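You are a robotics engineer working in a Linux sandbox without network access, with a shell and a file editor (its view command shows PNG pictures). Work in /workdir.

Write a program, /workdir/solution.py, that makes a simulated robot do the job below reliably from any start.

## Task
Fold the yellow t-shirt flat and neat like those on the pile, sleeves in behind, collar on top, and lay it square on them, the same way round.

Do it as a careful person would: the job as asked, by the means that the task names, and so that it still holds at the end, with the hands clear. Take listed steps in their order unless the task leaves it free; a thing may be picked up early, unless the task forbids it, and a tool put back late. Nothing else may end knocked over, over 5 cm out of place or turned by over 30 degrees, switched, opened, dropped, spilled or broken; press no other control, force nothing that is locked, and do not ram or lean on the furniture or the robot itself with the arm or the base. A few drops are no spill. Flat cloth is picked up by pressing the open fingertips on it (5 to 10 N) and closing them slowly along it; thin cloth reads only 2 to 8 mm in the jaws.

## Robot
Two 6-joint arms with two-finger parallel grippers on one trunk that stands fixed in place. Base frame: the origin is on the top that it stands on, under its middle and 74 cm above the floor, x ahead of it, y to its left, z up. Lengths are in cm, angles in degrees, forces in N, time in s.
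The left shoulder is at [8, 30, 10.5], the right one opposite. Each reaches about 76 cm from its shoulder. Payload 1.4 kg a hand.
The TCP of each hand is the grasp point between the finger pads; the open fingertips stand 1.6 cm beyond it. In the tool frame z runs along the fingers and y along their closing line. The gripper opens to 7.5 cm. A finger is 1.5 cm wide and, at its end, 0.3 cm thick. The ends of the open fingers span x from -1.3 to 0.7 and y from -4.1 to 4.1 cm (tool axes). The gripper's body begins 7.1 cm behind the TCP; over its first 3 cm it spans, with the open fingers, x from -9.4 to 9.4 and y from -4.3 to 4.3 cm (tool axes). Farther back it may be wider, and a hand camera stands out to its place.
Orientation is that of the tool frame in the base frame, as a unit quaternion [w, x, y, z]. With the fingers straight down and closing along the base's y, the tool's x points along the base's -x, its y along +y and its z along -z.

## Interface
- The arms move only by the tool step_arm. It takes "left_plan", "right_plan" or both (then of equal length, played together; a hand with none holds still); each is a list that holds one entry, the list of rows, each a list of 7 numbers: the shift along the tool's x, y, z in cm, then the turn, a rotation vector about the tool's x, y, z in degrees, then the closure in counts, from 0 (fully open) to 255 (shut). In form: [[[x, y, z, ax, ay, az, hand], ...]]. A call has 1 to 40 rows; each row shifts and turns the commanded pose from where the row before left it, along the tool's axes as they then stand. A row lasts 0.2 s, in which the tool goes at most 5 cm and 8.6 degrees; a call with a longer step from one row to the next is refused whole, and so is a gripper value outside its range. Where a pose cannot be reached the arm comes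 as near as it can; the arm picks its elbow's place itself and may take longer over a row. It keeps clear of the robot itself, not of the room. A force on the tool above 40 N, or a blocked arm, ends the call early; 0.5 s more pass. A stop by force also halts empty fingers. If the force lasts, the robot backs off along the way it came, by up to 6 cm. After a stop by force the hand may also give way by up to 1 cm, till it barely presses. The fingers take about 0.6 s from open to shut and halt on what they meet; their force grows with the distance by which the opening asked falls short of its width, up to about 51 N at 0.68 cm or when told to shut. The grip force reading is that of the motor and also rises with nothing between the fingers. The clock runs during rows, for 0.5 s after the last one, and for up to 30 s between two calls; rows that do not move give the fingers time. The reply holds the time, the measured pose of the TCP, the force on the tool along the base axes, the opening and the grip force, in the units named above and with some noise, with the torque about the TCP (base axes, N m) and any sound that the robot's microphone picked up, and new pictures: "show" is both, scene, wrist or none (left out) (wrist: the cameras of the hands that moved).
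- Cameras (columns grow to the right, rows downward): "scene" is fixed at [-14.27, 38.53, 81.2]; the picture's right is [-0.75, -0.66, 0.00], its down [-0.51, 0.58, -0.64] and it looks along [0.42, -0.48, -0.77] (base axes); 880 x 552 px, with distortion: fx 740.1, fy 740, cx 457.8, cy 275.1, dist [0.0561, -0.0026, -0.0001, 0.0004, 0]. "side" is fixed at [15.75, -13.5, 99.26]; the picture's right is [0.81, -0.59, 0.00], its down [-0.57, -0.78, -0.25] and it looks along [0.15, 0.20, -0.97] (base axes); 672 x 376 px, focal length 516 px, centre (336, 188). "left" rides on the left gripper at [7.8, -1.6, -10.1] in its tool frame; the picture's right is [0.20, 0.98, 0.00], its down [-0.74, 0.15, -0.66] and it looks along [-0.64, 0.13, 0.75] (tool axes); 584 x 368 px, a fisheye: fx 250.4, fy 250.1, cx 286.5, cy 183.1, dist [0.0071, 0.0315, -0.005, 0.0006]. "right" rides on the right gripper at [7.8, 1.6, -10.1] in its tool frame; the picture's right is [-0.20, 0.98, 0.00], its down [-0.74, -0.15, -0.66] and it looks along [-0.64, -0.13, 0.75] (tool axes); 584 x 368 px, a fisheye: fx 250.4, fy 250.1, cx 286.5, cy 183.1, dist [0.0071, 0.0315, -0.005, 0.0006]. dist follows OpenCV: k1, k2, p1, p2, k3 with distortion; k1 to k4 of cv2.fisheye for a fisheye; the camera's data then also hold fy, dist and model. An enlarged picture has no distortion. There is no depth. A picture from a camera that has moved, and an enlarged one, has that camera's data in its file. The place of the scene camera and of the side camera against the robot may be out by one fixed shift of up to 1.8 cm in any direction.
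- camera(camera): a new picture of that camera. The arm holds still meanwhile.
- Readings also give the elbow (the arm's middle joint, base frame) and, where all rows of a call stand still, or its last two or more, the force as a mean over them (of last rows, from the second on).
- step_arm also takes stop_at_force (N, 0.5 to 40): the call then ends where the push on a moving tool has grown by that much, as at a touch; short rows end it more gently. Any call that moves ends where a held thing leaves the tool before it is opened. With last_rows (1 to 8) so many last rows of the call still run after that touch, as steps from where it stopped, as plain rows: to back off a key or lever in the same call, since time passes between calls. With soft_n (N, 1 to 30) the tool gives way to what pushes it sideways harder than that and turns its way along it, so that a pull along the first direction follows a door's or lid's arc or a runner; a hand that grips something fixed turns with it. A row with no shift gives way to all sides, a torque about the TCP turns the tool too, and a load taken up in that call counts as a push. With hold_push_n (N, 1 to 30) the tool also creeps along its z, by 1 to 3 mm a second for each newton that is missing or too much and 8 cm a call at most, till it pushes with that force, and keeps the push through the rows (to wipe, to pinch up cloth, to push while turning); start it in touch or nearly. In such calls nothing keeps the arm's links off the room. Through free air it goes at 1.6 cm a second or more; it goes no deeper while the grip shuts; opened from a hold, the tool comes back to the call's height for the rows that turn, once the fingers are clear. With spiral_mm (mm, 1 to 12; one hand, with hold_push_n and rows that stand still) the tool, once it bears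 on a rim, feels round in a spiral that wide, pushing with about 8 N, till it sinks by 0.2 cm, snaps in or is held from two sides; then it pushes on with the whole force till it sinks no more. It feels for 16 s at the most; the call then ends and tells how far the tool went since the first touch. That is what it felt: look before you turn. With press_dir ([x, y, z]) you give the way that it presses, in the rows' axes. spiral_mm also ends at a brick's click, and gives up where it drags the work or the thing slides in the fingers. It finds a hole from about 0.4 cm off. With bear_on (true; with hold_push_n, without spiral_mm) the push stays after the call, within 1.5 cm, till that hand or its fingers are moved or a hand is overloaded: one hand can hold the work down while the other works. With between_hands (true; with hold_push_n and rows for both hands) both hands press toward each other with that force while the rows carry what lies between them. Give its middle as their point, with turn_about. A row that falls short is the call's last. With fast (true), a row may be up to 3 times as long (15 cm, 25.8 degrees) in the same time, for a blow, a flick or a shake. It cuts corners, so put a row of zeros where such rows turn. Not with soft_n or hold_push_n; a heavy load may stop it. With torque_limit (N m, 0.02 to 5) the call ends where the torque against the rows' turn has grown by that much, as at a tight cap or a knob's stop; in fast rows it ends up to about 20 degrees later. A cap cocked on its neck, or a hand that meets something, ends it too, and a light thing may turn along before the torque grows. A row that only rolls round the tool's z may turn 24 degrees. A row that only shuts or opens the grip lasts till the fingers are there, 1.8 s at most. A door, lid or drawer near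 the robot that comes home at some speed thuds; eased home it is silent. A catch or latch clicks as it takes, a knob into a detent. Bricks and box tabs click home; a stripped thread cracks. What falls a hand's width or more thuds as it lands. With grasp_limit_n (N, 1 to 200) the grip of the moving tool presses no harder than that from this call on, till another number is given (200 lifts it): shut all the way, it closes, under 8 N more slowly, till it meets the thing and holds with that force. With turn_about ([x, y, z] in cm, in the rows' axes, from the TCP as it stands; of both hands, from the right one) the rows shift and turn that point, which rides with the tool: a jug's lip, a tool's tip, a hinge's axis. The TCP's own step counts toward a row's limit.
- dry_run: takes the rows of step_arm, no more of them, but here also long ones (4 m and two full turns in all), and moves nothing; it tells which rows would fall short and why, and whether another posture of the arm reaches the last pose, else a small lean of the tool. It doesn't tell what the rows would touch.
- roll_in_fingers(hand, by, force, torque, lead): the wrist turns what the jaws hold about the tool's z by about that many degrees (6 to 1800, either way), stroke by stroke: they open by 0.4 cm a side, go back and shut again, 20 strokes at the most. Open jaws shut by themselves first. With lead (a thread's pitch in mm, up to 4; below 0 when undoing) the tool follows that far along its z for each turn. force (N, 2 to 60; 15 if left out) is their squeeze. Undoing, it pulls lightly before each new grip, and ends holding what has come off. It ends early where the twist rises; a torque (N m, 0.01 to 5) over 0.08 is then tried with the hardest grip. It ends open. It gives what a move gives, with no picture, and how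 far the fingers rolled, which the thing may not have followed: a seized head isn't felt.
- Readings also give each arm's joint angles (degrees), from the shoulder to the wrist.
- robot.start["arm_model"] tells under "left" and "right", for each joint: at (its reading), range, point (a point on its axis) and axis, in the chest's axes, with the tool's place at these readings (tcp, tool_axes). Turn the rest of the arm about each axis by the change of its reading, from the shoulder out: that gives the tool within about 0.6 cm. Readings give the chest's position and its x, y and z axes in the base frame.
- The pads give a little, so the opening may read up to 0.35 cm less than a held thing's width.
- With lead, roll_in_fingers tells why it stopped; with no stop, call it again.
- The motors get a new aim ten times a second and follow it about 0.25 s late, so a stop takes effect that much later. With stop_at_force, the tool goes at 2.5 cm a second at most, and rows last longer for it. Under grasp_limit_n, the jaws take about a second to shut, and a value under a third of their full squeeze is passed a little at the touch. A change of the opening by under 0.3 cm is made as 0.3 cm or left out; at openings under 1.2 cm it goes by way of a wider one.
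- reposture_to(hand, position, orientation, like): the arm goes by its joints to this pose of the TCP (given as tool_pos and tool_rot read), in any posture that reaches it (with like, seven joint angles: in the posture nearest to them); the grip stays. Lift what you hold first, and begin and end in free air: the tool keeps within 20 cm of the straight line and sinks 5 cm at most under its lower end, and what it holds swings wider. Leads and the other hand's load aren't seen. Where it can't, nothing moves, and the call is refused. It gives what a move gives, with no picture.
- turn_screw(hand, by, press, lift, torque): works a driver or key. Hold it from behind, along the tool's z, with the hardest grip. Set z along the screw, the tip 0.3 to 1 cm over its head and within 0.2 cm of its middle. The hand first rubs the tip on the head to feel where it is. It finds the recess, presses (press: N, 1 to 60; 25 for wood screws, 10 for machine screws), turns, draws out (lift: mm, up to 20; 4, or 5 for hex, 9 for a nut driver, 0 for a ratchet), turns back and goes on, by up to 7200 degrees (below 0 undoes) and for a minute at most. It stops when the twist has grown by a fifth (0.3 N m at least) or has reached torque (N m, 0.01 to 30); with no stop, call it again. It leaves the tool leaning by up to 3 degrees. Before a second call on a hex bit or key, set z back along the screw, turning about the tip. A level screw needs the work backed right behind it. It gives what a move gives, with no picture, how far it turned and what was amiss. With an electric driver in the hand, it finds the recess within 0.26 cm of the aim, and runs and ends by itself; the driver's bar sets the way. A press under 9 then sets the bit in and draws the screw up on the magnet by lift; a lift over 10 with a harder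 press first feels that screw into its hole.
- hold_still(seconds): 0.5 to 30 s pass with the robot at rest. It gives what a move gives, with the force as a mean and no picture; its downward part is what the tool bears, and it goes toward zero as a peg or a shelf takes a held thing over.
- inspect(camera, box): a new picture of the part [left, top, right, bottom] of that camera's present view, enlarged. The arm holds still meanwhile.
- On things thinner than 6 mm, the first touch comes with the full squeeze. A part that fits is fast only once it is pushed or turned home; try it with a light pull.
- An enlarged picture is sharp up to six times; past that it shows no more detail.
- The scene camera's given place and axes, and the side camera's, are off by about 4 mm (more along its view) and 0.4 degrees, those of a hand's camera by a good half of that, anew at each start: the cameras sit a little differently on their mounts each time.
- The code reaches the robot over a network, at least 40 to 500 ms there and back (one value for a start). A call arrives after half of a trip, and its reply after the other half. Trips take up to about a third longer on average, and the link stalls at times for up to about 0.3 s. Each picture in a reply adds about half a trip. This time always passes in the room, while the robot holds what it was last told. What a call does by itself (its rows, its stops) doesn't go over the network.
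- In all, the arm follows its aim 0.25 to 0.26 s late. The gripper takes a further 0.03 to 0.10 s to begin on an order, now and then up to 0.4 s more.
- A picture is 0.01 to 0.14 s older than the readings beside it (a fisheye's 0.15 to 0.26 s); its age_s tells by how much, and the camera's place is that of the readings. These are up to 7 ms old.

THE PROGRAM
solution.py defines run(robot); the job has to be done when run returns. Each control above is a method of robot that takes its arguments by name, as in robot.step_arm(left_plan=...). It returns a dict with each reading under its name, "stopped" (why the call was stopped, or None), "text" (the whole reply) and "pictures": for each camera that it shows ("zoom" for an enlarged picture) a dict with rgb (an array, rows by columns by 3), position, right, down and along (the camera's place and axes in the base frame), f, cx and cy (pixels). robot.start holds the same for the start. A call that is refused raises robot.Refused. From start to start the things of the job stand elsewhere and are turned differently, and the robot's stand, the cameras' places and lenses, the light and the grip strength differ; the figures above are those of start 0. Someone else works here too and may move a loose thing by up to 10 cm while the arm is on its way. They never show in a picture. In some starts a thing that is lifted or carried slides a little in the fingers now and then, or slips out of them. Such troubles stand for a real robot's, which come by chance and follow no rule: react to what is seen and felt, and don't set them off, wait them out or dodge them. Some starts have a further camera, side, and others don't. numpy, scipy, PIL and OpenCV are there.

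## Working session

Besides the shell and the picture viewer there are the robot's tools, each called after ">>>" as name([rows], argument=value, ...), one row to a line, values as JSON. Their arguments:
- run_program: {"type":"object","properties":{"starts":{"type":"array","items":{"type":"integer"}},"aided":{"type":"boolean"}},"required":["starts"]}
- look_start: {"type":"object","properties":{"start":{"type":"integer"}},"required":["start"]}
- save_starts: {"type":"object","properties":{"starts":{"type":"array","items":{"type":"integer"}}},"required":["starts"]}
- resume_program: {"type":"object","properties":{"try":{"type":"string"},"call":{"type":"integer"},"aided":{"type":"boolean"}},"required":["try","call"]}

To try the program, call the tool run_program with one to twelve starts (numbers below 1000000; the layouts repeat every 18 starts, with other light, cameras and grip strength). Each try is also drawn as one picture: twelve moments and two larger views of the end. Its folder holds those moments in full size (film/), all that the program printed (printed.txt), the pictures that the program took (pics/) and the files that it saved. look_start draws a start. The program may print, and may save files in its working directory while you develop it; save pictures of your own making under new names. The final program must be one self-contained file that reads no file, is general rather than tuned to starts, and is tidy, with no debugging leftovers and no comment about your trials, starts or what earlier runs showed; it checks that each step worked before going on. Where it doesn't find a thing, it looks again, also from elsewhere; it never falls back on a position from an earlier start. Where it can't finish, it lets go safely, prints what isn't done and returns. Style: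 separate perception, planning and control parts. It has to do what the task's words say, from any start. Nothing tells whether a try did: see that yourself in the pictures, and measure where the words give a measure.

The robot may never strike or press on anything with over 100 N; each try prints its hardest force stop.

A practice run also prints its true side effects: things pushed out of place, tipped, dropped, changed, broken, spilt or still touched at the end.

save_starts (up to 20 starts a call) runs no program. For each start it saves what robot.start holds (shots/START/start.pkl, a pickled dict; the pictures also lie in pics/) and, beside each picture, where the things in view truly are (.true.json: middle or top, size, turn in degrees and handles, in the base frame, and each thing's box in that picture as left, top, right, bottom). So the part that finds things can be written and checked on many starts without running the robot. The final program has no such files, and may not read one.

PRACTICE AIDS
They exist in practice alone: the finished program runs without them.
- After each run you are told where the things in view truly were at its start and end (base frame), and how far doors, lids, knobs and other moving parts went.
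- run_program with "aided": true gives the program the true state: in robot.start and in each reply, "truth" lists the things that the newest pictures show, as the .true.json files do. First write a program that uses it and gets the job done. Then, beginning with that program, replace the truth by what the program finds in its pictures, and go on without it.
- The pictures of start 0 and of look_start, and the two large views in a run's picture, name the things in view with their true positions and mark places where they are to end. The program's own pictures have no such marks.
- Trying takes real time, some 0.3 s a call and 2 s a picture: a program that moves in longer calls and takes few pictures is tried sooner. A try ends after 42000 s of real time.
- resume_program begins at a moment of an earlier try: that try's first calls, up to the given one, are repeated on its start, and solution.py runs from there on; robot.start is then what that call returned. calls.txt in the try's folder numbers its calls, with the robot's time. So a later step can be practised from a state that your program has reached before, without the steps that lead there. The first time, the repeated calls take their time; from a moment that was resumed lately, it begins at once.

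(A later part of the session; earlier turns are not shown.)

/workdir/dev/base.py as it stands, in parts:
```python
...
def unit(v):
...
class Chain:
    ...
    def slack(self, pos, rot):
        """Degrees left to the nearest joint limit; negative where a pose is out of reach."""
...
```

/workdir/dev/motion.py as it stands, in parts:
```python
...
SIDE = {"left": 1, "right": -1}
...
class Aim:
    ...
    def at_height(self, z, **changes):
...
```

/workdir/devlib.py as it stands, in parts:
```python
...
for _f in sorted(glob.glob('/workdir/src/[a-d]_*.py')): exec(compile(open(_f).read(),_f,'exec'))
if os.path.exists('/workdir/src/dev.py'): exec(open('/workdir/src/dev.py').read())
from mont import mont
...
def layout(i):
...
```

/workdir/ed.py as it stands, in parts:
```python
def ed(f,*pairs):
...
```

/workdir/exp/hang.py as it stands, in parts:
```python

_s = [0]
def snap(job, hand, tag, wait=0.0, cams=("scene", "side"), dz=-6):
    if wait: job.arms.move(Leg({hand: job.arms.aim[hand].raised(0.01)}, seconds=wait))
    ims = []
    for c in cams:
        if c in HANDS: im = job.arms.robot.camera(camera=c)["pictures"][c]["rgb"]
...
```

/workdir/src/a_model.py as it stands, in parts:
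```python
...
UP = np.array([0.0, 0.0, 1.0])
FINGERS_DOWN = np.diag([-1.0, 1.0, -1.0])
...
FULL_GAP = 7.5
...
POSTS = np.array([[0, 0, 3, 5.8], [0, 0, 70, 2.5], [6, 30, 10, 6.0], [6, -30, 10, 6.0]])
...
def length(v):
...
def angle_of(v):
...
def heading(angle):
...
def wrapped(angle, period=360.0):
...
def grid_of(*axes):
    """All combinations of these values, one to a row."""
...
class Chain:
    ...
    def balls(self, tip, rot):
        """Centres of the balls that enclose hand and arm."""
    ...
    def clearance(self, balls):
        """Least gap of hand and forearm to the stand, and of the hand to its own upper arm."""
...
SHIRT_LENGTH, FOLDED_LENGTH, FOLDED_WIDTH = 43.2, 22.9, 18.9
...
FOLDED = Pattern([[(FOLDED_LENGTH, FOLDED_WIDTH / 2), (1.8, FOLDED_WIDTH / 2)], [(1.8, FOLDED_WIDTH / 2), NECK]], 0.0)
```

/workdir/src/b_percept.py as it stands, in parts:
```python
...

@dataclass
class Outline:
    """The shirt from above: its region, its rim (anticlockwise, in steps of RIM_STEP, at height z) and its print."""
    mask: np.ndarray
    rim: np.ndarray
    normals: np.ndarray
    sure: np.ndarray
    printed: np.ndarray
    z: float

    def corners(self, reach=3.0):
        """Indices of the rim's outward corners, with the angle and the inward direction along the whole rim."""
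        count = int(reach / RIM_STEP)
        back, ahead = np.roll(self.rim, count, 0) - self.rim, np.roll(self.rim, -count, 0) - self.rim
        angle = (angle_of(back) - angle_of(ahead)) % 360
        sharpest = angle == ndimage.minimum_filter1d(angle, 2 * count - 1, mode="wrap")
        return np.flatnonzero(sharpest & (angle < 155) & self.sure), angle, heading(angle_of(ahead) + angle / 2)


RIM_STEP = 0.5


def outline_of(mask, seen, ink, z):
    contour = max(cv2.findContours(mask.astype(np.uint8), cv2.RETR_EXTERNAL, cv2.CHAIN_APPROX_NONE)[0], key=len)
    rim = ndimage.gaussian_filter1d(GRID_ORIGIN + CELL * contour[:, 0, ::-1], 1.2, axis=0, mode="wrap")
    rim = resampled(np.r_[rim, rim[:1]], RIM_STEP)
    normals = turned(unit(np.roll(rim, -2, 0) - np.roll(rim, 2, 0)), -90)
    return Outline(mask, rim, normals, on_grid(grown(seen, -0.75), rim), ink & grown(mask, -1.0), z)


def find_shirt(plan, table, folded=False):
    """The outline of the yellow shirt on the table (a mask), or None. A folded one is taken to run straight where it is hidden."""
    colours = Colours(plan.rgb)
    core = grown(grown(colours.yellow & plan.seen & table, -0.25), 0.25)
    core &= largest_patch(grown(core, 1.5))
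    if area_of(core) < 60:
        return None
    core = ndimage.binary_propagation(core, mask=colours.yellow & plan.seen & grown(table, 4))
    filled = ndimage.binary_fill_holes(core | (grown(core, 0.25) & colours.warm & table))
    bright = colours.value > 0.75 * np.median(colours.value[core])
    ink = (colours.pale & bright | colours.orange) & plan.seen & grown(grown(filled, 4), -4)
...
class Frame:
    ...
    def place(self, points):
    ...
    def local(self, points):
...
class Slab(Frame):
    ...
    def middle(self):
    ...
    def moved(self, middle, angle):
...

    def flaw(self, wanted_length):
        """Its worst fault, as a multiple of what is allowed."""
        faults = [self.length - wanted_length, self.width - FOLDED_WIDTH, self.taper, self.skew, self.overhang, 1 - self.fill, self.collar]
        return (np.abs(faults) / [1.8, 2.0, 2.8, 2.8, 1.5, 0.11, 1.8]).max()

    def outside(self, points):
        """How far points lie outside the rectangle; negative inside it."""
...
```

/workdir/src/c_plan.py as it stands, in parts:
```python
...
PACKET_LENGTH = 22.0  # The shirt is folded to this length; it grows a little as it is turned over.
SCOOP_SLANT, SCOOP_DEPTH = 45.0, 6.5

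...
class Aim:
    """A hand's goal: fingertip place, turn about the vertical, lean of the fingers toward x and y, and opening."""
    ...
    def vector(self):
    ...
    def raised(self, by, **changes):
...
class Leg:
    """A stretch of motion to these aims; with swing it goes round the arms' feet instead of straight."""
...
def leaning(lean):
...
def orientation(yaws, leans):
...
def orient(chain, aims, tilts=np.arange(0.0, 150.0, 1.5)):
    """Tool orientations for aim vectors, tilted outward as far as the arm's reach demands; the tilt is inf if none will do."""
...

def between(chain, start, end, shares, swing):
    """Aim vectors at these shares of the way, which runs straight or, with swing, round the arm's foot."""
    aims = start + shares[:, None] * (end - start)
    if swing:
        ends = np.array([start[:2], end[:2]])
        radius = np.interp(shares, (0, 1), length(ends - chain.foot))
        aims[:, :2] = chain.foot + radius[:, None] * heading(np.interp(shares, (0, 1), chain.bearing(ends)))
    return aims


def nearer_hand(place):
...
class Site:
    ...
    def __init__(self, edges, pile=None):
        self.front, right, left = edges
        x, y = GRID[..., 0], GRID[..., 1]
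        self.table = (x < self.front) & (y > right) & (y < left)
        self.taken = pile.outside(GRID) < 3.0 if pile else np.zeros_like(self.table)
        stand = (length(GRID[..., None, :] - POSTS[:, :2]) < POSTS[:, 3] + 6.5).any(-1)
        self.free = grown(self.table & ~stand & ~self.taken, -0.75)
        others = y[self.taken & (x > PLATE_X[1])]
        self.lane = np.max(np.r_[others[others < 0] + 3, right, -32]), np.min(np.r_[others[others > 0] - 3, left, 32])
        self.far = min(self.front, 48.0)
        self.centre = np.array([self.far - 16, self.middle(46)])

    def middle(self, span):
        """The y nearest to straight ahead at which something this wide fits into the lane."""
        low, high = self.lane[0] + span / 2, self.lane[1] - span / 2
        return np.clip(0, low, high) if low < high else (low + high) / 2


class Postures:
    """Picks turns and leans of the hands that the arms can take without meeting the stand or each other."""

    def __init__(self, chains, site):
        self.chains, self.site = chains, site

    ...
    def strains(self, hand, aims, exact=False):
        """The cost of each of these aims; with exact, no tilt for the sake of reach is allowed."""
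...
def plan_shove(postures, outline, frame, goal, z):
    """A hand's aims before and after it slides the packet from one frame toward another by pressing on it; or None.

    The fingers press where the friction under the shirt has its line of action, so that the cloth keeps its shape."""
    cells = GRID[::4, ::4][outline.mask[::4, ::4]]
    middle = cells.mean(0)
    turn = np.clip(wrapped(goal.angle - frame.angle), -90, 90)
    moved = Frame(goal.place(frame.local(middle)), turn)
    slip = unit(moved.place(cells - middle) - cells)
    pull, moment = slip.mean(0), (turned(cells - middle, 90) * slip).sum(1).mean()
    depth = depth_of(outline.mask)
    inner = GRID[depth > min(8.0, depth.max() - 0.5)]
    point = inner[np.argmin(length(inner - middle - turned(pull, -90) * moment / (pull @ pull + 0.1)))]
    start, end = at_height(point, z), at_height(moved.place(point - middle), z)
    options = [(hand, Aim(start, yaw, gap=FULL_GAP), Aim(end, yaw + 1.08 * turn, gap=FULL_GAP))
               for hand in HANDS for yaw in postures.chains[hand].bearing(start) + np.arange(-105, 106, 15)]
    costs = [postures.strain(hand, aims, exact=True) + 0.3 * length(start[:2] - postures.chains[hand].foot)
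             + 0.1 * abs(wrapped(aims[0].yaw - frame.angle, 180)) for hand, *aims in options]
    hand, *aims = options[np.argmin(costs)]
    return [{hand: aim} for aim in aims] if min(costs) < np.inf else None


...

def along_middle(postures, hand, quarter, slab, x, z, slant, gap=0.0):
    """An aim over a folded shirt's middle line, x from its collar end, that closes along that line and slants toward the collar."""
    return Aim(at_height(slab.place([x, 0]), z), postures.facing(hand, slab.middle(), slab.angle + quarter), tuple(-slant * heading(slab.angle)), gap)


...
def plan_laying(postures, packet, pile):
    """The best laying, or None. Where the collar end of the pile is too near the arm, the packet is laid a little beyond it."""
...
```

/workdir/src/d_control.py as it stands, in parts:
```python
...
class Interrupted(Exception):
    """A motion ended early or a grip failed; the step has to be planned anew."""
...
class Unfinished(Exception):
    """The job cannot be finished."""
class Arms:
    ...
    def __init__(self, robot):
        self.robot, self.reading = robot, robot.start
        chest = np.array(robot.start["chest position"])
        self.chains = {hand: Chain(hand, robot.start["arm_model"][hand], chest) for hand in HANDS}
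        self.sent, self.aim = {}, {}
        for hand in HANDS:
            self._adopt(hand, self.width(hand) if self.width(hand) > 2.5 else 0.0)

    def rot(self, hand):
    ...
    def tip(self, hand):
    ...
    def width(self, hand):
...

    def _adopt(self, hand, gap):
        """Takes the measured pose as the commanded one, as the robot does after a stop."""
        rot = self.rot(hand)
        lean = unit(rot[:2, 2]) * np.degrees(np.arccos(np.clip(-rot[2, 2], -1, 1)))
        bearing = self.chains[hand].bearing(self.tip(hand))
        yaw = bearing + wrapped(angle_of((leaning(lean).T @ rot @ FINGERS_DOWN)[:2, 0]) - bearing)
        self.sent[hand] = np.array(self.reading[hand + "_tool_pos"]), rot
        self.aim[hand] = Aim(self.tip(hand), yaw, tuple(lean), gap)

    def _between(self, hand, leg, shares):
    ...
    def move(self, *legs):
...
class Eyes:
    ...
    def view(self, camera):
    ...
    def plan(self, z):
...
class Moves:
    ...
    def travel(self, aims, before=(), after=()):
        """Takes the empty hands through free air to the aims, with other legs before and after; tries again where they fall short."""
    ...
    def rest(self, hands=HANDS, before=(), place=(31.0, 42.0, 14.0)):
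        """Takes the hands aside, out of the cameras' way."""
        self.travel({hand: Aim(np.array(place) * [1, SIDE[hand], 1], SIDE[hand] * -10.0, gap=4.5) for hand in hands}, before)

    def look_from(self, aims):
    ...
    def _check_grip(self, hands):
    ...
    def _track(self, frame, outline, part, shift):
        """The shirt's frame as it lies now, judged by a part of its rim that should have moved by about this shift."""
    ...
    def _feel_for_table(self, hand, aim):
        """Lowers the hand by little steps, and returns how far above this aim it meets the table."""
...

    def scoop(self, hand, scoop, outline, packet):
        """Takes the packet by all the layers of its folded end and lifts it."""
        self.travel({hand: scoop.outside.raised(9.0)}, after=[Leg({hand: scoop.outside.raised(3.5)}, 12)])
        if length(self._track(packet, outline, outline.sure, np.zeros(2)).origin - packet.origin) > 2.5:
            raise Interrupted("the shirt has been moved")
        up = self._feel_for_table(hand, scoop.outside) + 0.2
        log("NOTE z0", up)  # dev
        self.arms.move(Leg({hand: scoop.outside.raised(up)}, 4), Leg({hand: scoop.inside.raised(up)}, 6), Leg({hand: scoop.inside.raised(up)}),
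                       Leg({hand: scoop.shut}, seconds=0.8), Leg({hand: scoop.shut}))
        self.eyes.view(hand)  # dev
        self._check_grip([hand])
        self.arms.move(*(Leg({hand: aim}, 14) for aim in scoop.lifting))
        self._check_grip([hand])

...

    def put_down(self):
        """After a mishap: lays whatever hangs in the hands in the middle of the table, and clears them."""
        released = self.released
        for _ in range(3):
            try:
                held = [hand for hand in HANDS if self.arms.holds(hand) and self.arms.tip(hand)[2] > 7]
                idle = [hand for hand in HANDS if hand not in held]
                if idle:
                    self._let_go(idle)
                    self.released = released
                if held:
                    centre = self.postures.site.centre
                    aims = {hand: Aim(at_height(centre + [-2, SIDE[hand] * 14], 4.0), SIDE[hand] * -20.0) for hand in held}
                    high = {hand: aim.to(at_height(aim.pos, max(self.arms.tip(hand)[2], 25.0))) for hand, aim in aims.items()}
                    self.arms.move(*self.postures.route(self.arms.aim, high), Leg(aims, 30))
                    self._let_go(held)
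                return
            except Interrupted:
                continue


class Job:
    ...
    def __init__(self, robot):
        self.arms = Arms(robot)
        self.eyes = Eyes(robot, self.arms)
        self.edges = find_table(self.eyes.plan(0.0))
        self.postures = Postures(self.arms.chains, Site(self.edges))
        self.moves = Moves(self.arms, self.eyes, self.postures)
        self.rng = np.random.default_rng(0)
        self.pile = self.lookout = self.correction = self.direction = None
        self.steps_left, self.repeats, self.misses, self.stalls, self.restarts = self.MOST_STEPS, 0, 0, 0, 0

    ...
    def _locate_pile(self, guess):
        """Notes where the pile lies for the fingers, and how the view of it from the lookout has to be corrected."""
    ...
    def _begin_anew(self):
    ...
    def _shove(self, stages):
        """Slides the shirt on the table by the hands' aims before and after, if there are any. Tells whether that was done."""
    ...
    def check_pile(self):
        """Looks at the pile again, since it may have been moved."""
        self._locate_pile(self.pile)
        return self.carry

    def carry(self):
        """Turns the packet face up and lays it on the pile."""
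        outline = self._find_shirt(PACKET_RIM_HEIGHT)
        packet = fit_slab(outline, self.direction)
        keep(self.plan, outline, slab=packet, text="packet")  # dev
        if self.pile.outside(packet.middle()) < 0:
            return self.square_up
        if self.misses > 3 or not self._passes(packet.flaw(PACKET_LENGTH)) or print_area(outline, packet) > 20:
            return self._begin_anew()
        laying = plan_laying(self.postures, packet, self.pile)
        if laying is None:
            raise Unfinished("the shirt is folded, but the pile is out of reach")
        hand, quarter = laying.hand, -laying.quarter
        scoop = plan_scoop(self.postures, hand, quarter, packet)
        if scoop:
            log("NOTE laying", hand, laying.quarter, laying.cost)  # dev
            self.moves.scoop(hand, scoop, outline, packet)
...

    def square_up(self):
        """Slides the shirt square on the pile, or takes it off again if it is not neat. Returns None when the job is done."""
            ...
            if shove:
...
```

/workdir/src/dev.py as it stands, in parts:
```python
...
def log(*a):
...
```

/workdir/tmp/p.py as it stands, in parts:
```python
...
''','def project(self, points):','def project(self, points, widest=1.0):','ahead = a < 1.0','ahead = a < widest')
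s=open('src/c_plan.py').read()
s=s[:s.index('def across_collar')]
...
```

```bash
cd /workdir && cp -r src tmp/src_ctx8 && cat ed.py && cat > tmp/e1.py <<'E'
from ed import ed
import re
p=open('src/c_plan.py').read()
i=p.index('def along_middle')
p=p[:i]+'''@dataclass
class Turnover:
    """How a hand takes the face-down packet beside the pile by its outer side and turns it over onto the pile like a page.

    way is the direction of that turn (the sign of y in the pile's frame) and roll tells which finger goes under the packet.
    The fingers point skew degrees toward its folded end, and it lies by offset farther that way than the pile."""
    postures: Postures
    pile: Slab
    hand: str
    way: int
    roll: int
    skew: float
    offset: float

    def _aim(self, slab, x, y, z, slant, gap=0.0, skew=None):
        """An aim at x along and y across from a slab's middle, with the fingers slanting ahead."""
        along, ahead = at_height(heading(slab.angle + np.array([0, 90 * self.way])), 0.0)
        (upright, forward), (square, aside) = heading(slant), heading(self.skew if skew is None else skew)
        fingers = aside * along + square * (forward * ahead - upright * UP)
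        closing = self.roll * (upright * ahead + forward * UP)
        return aim_at(self.postures.chains[self.hand], at_height(slab.middle(), z) + x * along + y * ahead,
                      np.stack([np.cross(closing, fingers), closing, fingers], -1), gap)

    def berth(self, packet):
        """Where the packet has to lie."""
        return packet.moved(self.pile.place([self.pile.length / 2 + self.offset, -self.way * ((self.pile.width + packet.width) / 2 + 1.6)]), self.pile.angle)

    def scoop(self, packet):
        """The aims with a fingertip on the table beside the packet, with that finger under it, and with the hand shut."""
        def aim(depth, z, gap):
            ahead, up = gap / 2 * heading(SCOOP_SLANT)
            x = (depth - SCOOP_DEPTH + 1.5) * np.tan(np.radians(self.skew))
            return self._aim(packet, x, depth + ahead - packet.width / 2, z + up, SCOOP_SLANT, gap)

        return [aim(-2.5, 0.0, FULL_GAP), aim(SCOOP_DEPTH, 0.0, FULL_GAP), aim(SCOOP_DEPTH, 2.0, 0.0)]

    def arc(self, packet, trim=(0.0, 0.0)):
        """The cost and the aims with which the hand stands the packet up, draws it along the pile's side, lays it over and draws off.

        The packet is to land by trim (in the pile's frame) from where it would otherwise."""
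        x, y = self.pile.local(self.scoop(packet)[-1].pos) * [1, self.way] - [self.pile.length / 2, 0]
        slide = self.pile.length / 2 + trim[0] - self.pile.local(packet.middle())[0]
        end, over = np.array([x + slide, packet.width / 2 - SCOOP_DEPTH + 1.0 + self.way * trim[1]]), np.clip(0.6 * slide, -3, 3)
        off = np.array([-np.tan(np.radians(self.skew)), 1.0])
        stops = [(x, y + 3, 6.0, 22), (x, y + 9, 9.8, 0), (end[0] + over, -13.0, 10.3, -5), (end[0] + over / 2, -8.5, 10.8, -20),
                 (end[0], -3.5, 9.8, -35), (*end - [0, 3], 7.5, -50), (*end, 5.8, -60),
                 (*end + 1.5 * off, 6.4, -60, 3.0), (*end + 9 * off, 6.8, -60, 3.0), (*end + 9 * off, 13.0, -30, 3.0)]
        changes, costs, aims = np.arange(-20, 61, 5), [], []
        for x, y, z, slant, *gap in stops:
            options = [self._aim(self.pile, x, y, z, slant + change, *gap) for change in changes]
            cost = self.postures.strains(self.hand, options, exact=z < 8) + 0.4 * abs(changes)
            costs.append(cost.min())
            aims.append(options[np.argmin(cost)])
        return np.mean(costs), aims

    def cost(self, packet):
        berth = self.berth(packet)
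        strain = self.postures.strain(self.hand, self.scoop(berth), exact=True) if self.postures.site.has_room(berth) else np.inf
        return strain + 0.3 * abs(self.skew) + 4 * abs(self.offset) + (self.arc(berth)[0] if strain < np.inf else 0)


def plan_turnover(postures, packet, pile):
    """The best turnover, or None."""
    way, found = -int(np.sign(pile.local(postures.site.centre)[1])), []
    for offset in sorted(np.arange(-12, 24, 1.5), key=abs):
        plans = [Turnover(postures, pile, nearer_hand(pile.middle()), way, roll, skew, offset) for roll in (1, -1) for skew in range(-40, 41, 10)]
        if all(cost > 4 * abs(offset) + 5 for cost, _ in found):
            found += [(cost, plan) for plan in plans for cost in [plan.cost(packet)] if cost < np.inf]
    return min(found, key=lambda entry: entry[0])[1] if found else None


def next_berth(site, packet, goal):
    """The goal, if the packet can be slid straight there; else the nearest placing on the way to it."""
    turn = wrapped(goal.angle - packet.angle)

    def open_way(start, end):
        return all(site.has_room(packet.moved(start.middle() + share * (end.middle() - start.middle()), start.angle + share * wrapped(end.angle - start.angle)))
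                   for share in np.linspace(0.2, 1, 7))

    shifts = sorted(grid_of(*2 * [np.arange(-30, 31, 3)]), key=length)
    stops = (packet.moved(goal.middle() + shift, packet.angle + np.clip(turn, -MOST_TURN, MOST_TURN)) for shift in shifts if length(shift) >= min(abs(turn) // 30 * 3, 9))
    return next((stop for stop in stops if site.has_room(stop) and open_way(packet, stop)), goal)
'''
open('src/c_plan.py','w').write(p)
ed('src/c_plan.py','''def between(chain''','''def aim_at(chain, pos, rot, gap):
    """The aim with this fingertip place and tool orientation."""
    lean = unit(rot[:2, 2]) * np.degrees(np.arccos(np.clip(-rot[2, 2], -1, 1)))
    yaw = angle_of((leaning(lean).T @ rot @ FINGERS_DOWN)[:2, 0])
    return Aim(pos, chain.bearing(pos) + wrapped(yaw - chain.bearing(pos)), tuple(lean), gap)


def between(chain''')
ed('src/c_plan.py',', gap=0.0, skew=None):',', gap=0.0):')
ed('src/c_plan.py','heading(self.skew if skew is None else skew)','heading(self.skew)')
ed('src/c_plan.py','SCOOP_SLANT, SCOOP_DEPTH = 45.0, 6.5','SCOOP_SLANT, SCOOP_DEPTH = 42.0, 6.5\nMOST_TURN = 90.0')
ed('src/c_plan.py','frame.angle), -90, 90)','frame.angle), -MOST_TURN, MOST_TURN)')
ed('src/c_plan.py','''        self.front, right, left = edges
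''','''        self.pile, (self.front, right, left) = pile, edges
''')
ed('src/c_plan.py','''        return np.clip(0, low, high) if low < high else (low + high) / 2
''','''        return np.clip(0, low, high) if low < high else (low + high) / 2

    def has_room(self, packet):
        """Whether a packet can lie so, with at most its corners beyond the table's edge."""
        rim = packet.place(FOLDED.points * [packet.length / FOLDED_LENGTH, packet.width / FOLDED_WIDTH])
        return (self.pile.outside(rim).min() > 0.5 and rim[:, 0].max() < self.front + 4.5
                and (length(rim[:, None] - POSTS[:, :2]) > POSTS[:, 3] - 0.5).all() and packet.outside(POSTS).min() > 0)
''')
d=open('src/d_control.py').read()
i=d.index('    def scoop(self'); j=d.index('    def put_down')
d=d[:i]+'''    def turn_over(self, turnover, outline, packet, trim):
        """Takes the packet by all the layers of its outer side and turns it over onto the pile."""
        hand, (outside, inside, shut) = turnover.hand, turnover.scoop(packet)
        self.travel({hand: outside.raised(8.0)}, after=[Leg({hand: outside.raised(3.0)}, 12)])
        if length(self._track(packet, outline, outline.sure, np.zeros(2)).origin - packet.origin) > 2.5:
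            raise Interrupted("the shirt has been moved")
        up = self._feel_for_table(hand, outside) + 0.2
        log("NOTE z0", up)  # dev
        self.arms.move(Leg({hand: outside.raised(up)}, 4), Leg({hand: inside.raised(up)}, 6), Leg({hand: inside.raised(up)}),
                       Leg({hand: shut}, seconds=0.8), Leg({hand: shut}))
        self._check_grip([hand])
        peek(self, hand, "shut")  # dev
        legs = [Leg({hand: aim}, 11, 0.6 if aim.gap else 0.2) for aim in turnover.arc(packet, trim)[1]]
        self.arms.move(*legs[:3])
        self._check_grip([hand])
        peek(self, hand, "stands")  # dev
        self.arms.move(*legs[3:-3]); peek(self, hand, "down"); legs = legs[-6:]  # dev
        self.arms.move(*legs[3:])
        self.released = []

'''+d[j:]
i=d.index('        laying = plan_laying('); j=d.index('    def square_up')
d=d[:i]+'''        if self.turnover is None:
            raise Unfinished("the shirt is folded, but there is no room beside the pile to turn it onto it")
        berth = self.turnover.berth(packet)
        log("NOTE berth", berth.local(packet.middle()) - [packet.length / 2, 0], wrapped(packet.angle - berth.angle))  # dev
        if berth.distance(packet) < 1.4 + 0.2 * self.repeats:
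            self.moves.turn_over(self.turnover, outline, packet, self.trim)
            return self.square_up
        goal = next_berth(self.postures.site, packet, berth)
        return self.carry if self._shove(plan_shove(self.postures, outline, packet, goal, 0.6)) else self._begin_anew()

'''+d[j:]
open('src/d_control.py','w').write(d)
ed('src/d_control.py','''        self._locate_pile(self.pile)
        return self.carry''','''        self._locate_pile(self.pile)
        self.turnover = plan_turnover(self.postures, self.pile, self.pile)
        log("NOTE turnover", self.turnover and (self.turnover.roll, self.turnover.skew, self.turnover.offset))  # dev
        return self.carry''')
ed('src/d_control.py','self.correction = self.direction = None','self.correction = self.direction = self.turnover = None\n        self.trim = np.zeros(2)')
ed('src/d_control.py','''        rot = self.rot(hand)
        lean = unit(rot[:2, 2]) * np.degrees(np.arccos(np.clip(-rot[2, 2], -1, 1)))
        bearing = self.chains[hand].bearing(self.tip(hand))
        yaw = bearing + wrapped(angle_of((leaning(lean).T @ rot @ FINGERS_DOWN)[:2, 0]) - bearing)
        self.sent[hand] = np.array(self.reading[hand + "_tool_pos"]), rot
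        self.aim[hand] = Aim(self.tip(hand), yaw, tuple(lean), gap)
''','''        self.sent[hand] = np.array(self.reading[hand + "_tool_pos"]), self.rot(hand)
        self.aim[hand] = aim_at(self.chains[hand], self.tip(hand), self.rot(hand), self.width(hand) if self.width(hand) > 2.5 else 0.0)
''')
d=open('src/d_control.py').read().replace('self._adopt(hand, self.width(hand) if self.width(hand) > 2.5 else 0.0)','self.adopt(hand)').replace('def _adopt(self, hand, gap)','def adopt(self, hand)'); open('src/d_control.py','w').write(d)
ed('src/d_control.py','''        self.travel({hand: Aim(np.array(place) * [1, SIDE[hand], 1], SIDE[hand] * -10.0, gap=4.5) for hand in hands}, before)
''','''        aims = {hand: Aim(np.array(place) * [1, SIDE[hand], 1], SIDE[hand] * -10.0, gap=4.5) for hand in hands}
        self.travel(aims, before)
        for hand in hands:
            if length(self.arms.tip(hand) - aims[hand].pos) > 2.2:
                log("TROUBLE resync", hand)  # dev
                self.arms.adopt(hand)
                self.travel({hand: aims[hand]})
''')
ed('src/b_percept.py','''    def flaw(self, wanted_length):''','''    def distance(self, other):
        """About how far the corners of another slab lie from where they would if it lay square on this one."""
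        return length(other.middle() - self.middle()) + 0.2 * abs(wrapped(other.angle - self.angle))

    def flaw(self, wanted_length):''')
open('src/dev.py','a').write('''_s = [0]
def peek(moves, hand, tag):
    im = moves.eyes.view(hand).rgb[..., ::-1].copy(); cv2.putText(im, tag, (6, 360), 0, .7, (0, 0, 255), 2)
    _s[0] += 1; cv2.imwrite(f"h{_s[0]:02d}.jpg", im); log("== h", _s[0], tag, "tip", moves.arms.tip(hand), moves.arms.width(hand))
''')
E
PYTHONPATH=. python tmp/e1.py; cat > tmp/t3.py <<'E'
exec(open('devlib.py').read())
for i in range(18):
    pile,site,P=layout(i); t0=time.time(); T=plan_turnover(P,pile,pile)
    if not T: print(i,None); continue
    b=T.berth(pile); c,aims=T.arc(b); d=heading(pile.angle+90)
    print(i,T.roll,T.skew,T.offset,round(T.cost(pile)),[int(np.array(a.lean)@d) for a in aims],[int(v) for v in orient(P.chains[T.hand],np.array([a.vector() for a in aims]))[1]],[int(a.yaw) for a in T.scoop(b)[:1]+aims[1::4]],round(time.time()-t0,1))
E
python tmp/t3.py
```

```text
def ed(f,*pairs):
    f='/workdir/src/'+{'a':'a_model.py','b':'b_percept.py','c':'c_plan.py','d':'d_control.py'}.get(f,f); s=open(f).read()
    for a,b in zip(pairs[::2],pairs[1::2]):
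        assert s.count(a)==1,(s.count(a),a); s=s.replace(a,b)
    open(f,'w').write(s)
def cut(f,a,b,new):
    f='/workdir/src/'+{'a':'a_model.py','b':'b_percept.py','c':'c_plan.py','d':'d_control.py'}.get(f,f); s=open(f).read(); i=s.index(a); j=s.index(b,i) if b else len(s); open(f,'w').write(s[:i]+new+s[j:])Traceback (most recent call last):
  File "/workdir/tmp/e1.py", line 89, in <module>
    ed('src/c_plan.py','''def between(chain''','''def aim_at(chain, pos, rot, gap):
    ~~^^^^^^^^^^^^^^^^^^^^^^^^^^^^^^^^^^^^^^^^^^^^^^^^^^^^^^^^^^^^^^^^^^^^^^^^^^^^^
        """The aim with this fingertip place and tool orientation."""
        ^^^^^^^^^^^^^^^^^^^^^^^^^^^^^^^^^^^^^^^^^^^^^^^^^^^^^^^^^^^^^
    ...<4 lines>...
    
    
    def between(chain''')
    ^^^^^^^^^^^^^^^^^^^^^
  File "/workdir/ed.py", line 2, in ed
    f='/workdir/src/'+{'a':'a_model.py','b':'b_percept.py','c':'c_plan.py','d':'d_control.py'}.get(f,f); s=open(f).read()
                                                                                                           ~~~~^^^
FileNotFoundError: [Errno 2] No such file or directory: '/workdir/src/src/c_plan.py'
Traceback (most recent call last):
  File "/workdir/tmp/t3.py", line 3, in <module>
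    pile,site,P=layout(i); t0=time.time(); T=plan_turnover(P,pile,pile)
                                             ~~~~~~~~~~~~~^^^^^^^^^^^^^
  File "/workdir/src/c_plan.py", line 597, in plan_turnover
    found += [(cost, plan) for plan in plans for cost in [plan.cost(packet)] if cost < np.inf]
                                                          ~~~~~~~~~^^^^^^^^
  File "/workdir/src/c_plan.py", line 587, in cost
    strain = self.postures.strain(self.hand, self.scoop(berth), exact=True) if self.postures.site.has_room(berth) else np.inf
                                                                               ^^^^^^^^^^^^^^^^^^^^^^^^^^^
AttributeError: 'Site' object has no attribute 'has_room'
```

```bash
cd /workdir && cp tmp/src_ctx8/* src/ && sed -i "s/ed('src\/\([a-d]\)_[a-z]*.py'/ed('\1'/" tmp/e1.py && PYTHONPATH=. python tmp/e1.py; python tmp/t3.py
```

```text
0 1 0 1.5 15 [22, 0, -4, -19, -35, -19, -19, -14, -4, -29] [0, 0, 0, 4, 19, 3, 3, 0, 0, 31] [-3, -3, -3, -3] 0.2
1 1 40 0.0 14 [18, 0, -4, -16, -28, -40, -48, -48, -36, -24] [0, 0, 0, 0, 0, 0, 0, 0, 0, 0] [-8, 6, 26, 18] 0.2
2 1 0 9.0 51 [22, 0, -4, -19, -35, -14, -14, -10, 0, -29] [0, 0, 0, 9, 24, 3, 3, 0, 0, 36] [-11, -10, -11, -11] 0.5
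3 1 10 0.0 8 [21, 0, -4, -19, -34, -34, -34, -29, -19, -29] [0, 0, 0, 0, 0, 0, 1, 0, 1, 21] [21, 24, 28, 27] 0.2
4 1 0 3.0 21 [21, 0, -4, -19, -35, -19, -19, -14, -10, -29] [0, 0, 0, 4, 19, 1, 1, 0, 3, 31] [-29, -29, -29, -29] 0.2
5 1 -10 10.5 55 [21, 0, -4, -19, -34, -9, -14, -9, 0, -29] [0, 0, 0, 12, 25, 0, 3, 1, 0, 37] [-4, -7, -8, -10] 0.3
6 1 10 0.0 8 [21, 0, -4, -19, -34, -34, -34, -29, -19, -29] [0, 0, 0, 0, 1, 1, 3, 1, 1, 22] [17, 21, 24, 23] 0.2
7 None
8 1 20 0.0 9 [21, 0, -4, -19, -33, -47, -47, -42, -28, -28] [0, 0, 0, 0, 0, 0, 3, 1, 0, 12] [13, 21, 30, 26] 0.2
9 None
10 1 10 0.0 8 [21, 0, -4, -19, -34, -34, -34, -29, -19, -29] [0, 0, 0, 0, 3, 3, 3, 1, 1, 22] [0, 2, 6, 5] 0.2
11 1 30 7.5 43 [19, 0, -4, -18, -31, -44, -53, -53, -36, -27] [0, 0, 0, 0, 0, 0, 0, 4, 0, 9] [-10, 1, 15, 9] 0.4
12 1 0 4.5 27 [22, 0, -4, -19, -35, -14, -14, -10, -4, -29] [0, 0, 0, 6, 21, 1, 0, 0, 1, 34] [9, 8, 9, 9] 0.3
13 None
14 1 0 0.0 7 [21, 0, -4, -19, -35, -25, -25, -19, -10, -29] [0, 0, 0, 0, 13, 3, 1, 0, 0, 28] [13, 13, 13, 13] 0.2
15 1 0 0.0 7 [22, 0, -4, -19, -35, -25, -25, -19, -10, -29] [0, 0, 0, 0, 12, 1, 1, 0, 0, 27] [9, 9, 8, 8] 0.2
16 1 20 1.5 15 [21, 0, -4, -19, -33, -47, -47, -42, -28, -28] [0, 0, 0, 0, 0, 1, 4, 3, 0, 15] [-12, -5, 4, 0] 0.2
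17 1 10 0.0 9 [21, 0, -4, -19, -34, -29, -29, -24, -14, -29] [0, 0, 0, 0, 3, 0, 1, 0, 0, 24] [18, 22, 24, 24] 0.2
```

```bash
cd /workdir && cat > tmp/e2.py <<'E'
from ed import ed
ed('c','''    The fingers point skew degrees toward its folded end, and it lies by offset farther that way than the pile."""''','''    The fingers point ahead by slant and toward its folded end by skew, and it lies by offset farther that way than the pile."""''',
'''    skew: float
    offset''','''    slant: float
    skew: float
    offset''','heading(SCOOP_SLANT)','heading(self.slant)','z + up, SCOOP_SLANT, gap','z + up, self.slant, gap','SCOOP_SLANT, SCOOP_DEPTH = 42.0, 6.5','SCOOP_DEPTH = 6.5',
'exact=z < 8) + 0.4 * abs','exact=z < 8) + 0.15 * abs','return strain + 0.3 * abs(self.skew)','return strain + 45 - self.slant + 0.3 * abs(self.skew)',
'''way, roll, skew, offset) for roll in (1, -1) for skew in range(-40, 41, 10)]''','''way, *turns, offset)
                 for turns in itertools.product((1, -1), (45, 40, 35, 30), range(-40, 41, 10))]''','POSTS[:, 3] - 0.5','POSTS[:, 3] - 1.8')
E
PYTHONPATH=. python tmp/e2.py; sed -i 's/T.roll,T.skew/T.roll,T.slant,T.skew/' tmp/t3.py; python tmp/t3.py; cat > tmp/t7.py <<'E'
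exec(open('devlib.py').read())
for i,off in ((11,0),(13,0),(7,18),(9,-18)):
    pile,site,P=layout(i); h=nearer_hand(pile.middle()); ch=P.chains[h]
    for roll in (1,-1):
      for sk in (-20,0,20,40):
        T=Turnover(P,pile,h,1,roll,40,sk,off); b=T.berth(pile); v=np.array([a.vector() for a in T.scoop(b)]); R=orientation(v[:,3],v[:,4:6]); B=ch.balls(v[:,:3],R)
        print(i,roll,sk,site.has_room(b),ch.slack(v[:,:3],R).round(),ch.clearance(B).round(),(B[:,4:,2]-ch.radii[4:]).min(1),(B[...,0]+ch.radii).max().round(),P.strains(h,T.arc(b)[1]).round() if sk==0 else '')
E
python tmp/t7.py
```

```text
0 1 45 0 0.0 6 [52, 0, -4, -14, -14, -19, -19, -14, -4, 4] [0, 0, 0, 0, 0, 3, 3, 0, 0, 0] [-3, -3, -3, -3] 0.4
1 1 40 30 0.0 14 [19, 0, -4, -18, -31, -44, -53, -53, -40, -22] [0, 0, 0, 0, 0, 0, 0, 0, 3, 0] [-4, 6, 21, 13] 0.9
2 1 45 0 9.0 45 [22, 0, -4, -10, -10, -14, -14, -10, 0, 10] [0, 0, 0, 0, 0, 3, 3, 0, 0, 0] [-10, -10, -11, -11] 1.3
3 1 45 20 0.0 7 [21, 0, -4, -19, -33, -42, -42, -38, -23, -9] [0, 0, 0, 0, 0, 0, 1, 0, 0, 0] [16, 25, 33, 26] 0.5
4 1 45 0 1.5 10 [47, 0, -4, -14, -14, -19, -19, -14, -10, 4] [0, 0, 0, 0, 0, 1, 1, 0, 3, 0] [-29, -29, -29, -29] 0.4
5 1 45 -10 10.5 49 [16, 0, -4, -4, -4, -9, -14, -9, 0, 9] [0, 0, 0, 0, 0, 0, 3, 1, 0, 0] [-3, -7, -8, -7] 0.9
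6 1 45 10 0.0 5 [21, 0, -4, -19, -29, -34, -34, -29, -19, -4] [0, 0, 0, 0, 0, 1, 3, 1, 1, 0] [16, 21, 24, 21] 0.6
7 None
8 1 45 20 0.0 7 [21, 0, -4, -19, -33, -47, -47, -42, -28, -14] [0, 0, 0, 0, 0, 0, 3, 1, 0, 0] [12, 21, 30, 23] 0.5
9 None
10 1 45 10 0.0 5 [21, 0, -4, -19, -29, -34, -34, -29, -19, -4] [0, 0, 0, 0, 0, 3, 3, 1, 1, 0] [-1, 2, 6, 3] 0.6
11 1 35 20 0.0 17 [21, 0, -4, -19, -33, -47, -57, -52, -38, -19] [0, 0, 0, 0, 0, 0, 9, 6, 4, 0] [-5, 0, 10, 4] 1.3
12 1 45 0 3.0 22 [62, 0, -4, -10, -10, -14, -14, -10, -4, 10] [0, 0, 0, 0, 0, 1, 0, 0, 1, 0] [9, 9, 9, 9] 1.0
13 1 30 30 0.0 25 [19, 0, -4, -18, -31, -44, -53, -53, -49, -27] [0, 0, 0, 0, 0, 0, 0, 0, 0, 0] [11, 19, 34, 28] 1.3
14 1 45 10 0.0 6 [21, 0, -4, -19, -24, -29, -29, -29, -14, -4] [0, 0, 0, 0, 0, 0, 0, 3, 0, 0] [8, 12, 15, 13] 0.5
15 1 45 10 0.0 5 [21, 0, -4, -19, -29, -34, -29, -29, -19, -4] [0, 0, 0, 0, 0, 4, 0, 3, 3, 0] [4, 9, 12, 9] 0.5
16 1 35 10 0.0 15 [21, 0, -4, -19, -34, -39, -39, -39, -24, -9] [0, 0, 0, 0, 0, 0, 0, 4, 0, 0] [-8, -4, -1, -4] 0.7
17 1 45 10 0.0 5 [21, 0, -4, -19, -29, -29, -29, -24, -14, 0] [0, 0, 0, 0, 0, 0, 1, 0, 0, 0] [17, 22, 24, 22] 0.6
11 1 -20 True [-99. -11. -15.] [nan 14. 14.] [nan 3.1 2.7] nan 
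11 1 0 True [-17.  -0.  -4.] [13. 12. 12.] [4.7 4.7 4.3] 38.0 [0. 0. 0. 0. 0. 2. 2. 2. 1. 0.]
11 1 20 True [-4. 12.  9.] [5. 9. 8.] [5.3 5.3 4.9] 32.0 
11 1 40 True [ 2. 28. 23.] [-2.  8.  7.] [2.3 2.3 1.9] 29.0 
11 -1 -20 True [-31. -10. -13.] [12. 13. 13.] [5.3 5.3 4.9] 45.0 
11 -1 0 True [-11.   2.  -0.] [10. 14. 13.] [4.7 4.7 4.3] 38.0 [inf inf inf inf inf inf inf inf inf 29.]
11 -1 20 True [ 2.  8. 10.] [ 6. 11. 10.] [3.1 3.1 2.7] 34.0 
11 -1 40 True [ 8.  9. 11.] [-0.  6.  6.] [0.9 0.9 0.4] 29.0 
13 1 -20 True [-99. -99. -99.] [nan nan nan] [nan nan nan] nan 
13 1 0 True [-99. -17. -27.] [nan 15. 14.] [nan 4.7 4.3] nan [1. 0. 0. 0. 0. 0. 0. 1. 1. 0.]
13 1 20 True [-99.   1.  -5.] [nan 17. 17.] [nan 5.3 4.9] nan 
13 1 40 True [-8. 20. 15.] [13. 16. 17.] [2.3 2.3 1.9] 43.0 
13 -1 -20 True [-99. -26. -35.] [nan 13. 12.] [nan 5.3 4.9] nan 
13 -1 0 True [-99.  -9. -14.] [nan 15. 15.] [nan 4.7 4.3] nan [inf 31. 32. inf inf inf inf inf inf inf]
13 -1 20 True [-11.   6.   3.] [14. 17. 17.] [3.1 3.1 2.7] 48.0 
13 -1 40 True [1. 5. 7.] [10. 16. 15.] [0.9 0.9 0.4] 43.0 
7 1 -20 True [ 0. 12. 10.] [9. 6. 8.] [3.1 3.1 2.7] 34.0 
7 1 0 True [12. 23. 21.] [7. 3. 5.] [4.7 4.7 4.3] 28.0 [ 0.  0. inf  5.  0.  1.  0.  1.  0.  0.]
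7 1 20 True [18. 31. 32.] [ 2. -1.  1.] [5.3 5.3 4.9] 24.0 
7 1 40 True [14. 16. 21.] [ 2. -5. -2.] [2.3 2.3 1.9] 24.0 
7 -1 -20 True [ -8. -17. -12.] [9. 6. 7.] [5.3 5.3 4.9] 33.0 
7 -1 0 True [  2. -15.  -8.] [3. 3. 4.] [4.7 4.7 4.3] 29.0 [inf inf inf  3.  0.  1.  0.  1.  0.  0.]
7 -1 20 True [ 16. -11.  -2.] [1. 0. 1.] [3.1 3.1 2.7] 24.0 
7 -1 40 True [18. -7.  5.] [-1. -3. -1.] [0.9 0.9 0.4] 24.0 
9 1 -20 True [ 13. -31. -16.] [1. 0. 1.] [3.1 3.1 2.7] 30.0 
9 1 0 True [ -4. -27. -17.] [6. 4. 4.] [4.7 4.7 4.3] 34.0 [inf 36.  7.  0.  0.  2.  1.  0.  1.  0.]
9 1 20 True [-12. -25. -19.] [11.  7.  7.] [5.3 5.3 4.9] 40.0 
9 1 40 True [-17. -24. -20.] [12.  8.  8.] [4.5 4.5 4. ] 46.0 
9 -1 -20 True [23. 27. 30.] [ 4. -3. -1.] [5.3 5.3 4.9] 29.0 
9 -1 0 True [16. 29. 25.] [8. 1. 3.] [4.7 4.7 4.3] 36.0 [ 4.  0. 16.  1.  0.  2.  1.  0.  1.  0.]
9 -1 20 True [ 3. 15. 13.] [10.  5.  6.] [3.1 3.1 2.7] 43.0 
9 -1 40 True [-16.   2.   1.] [10.  7.  8.] [0.9 0.9 0.4] 53.0 
```

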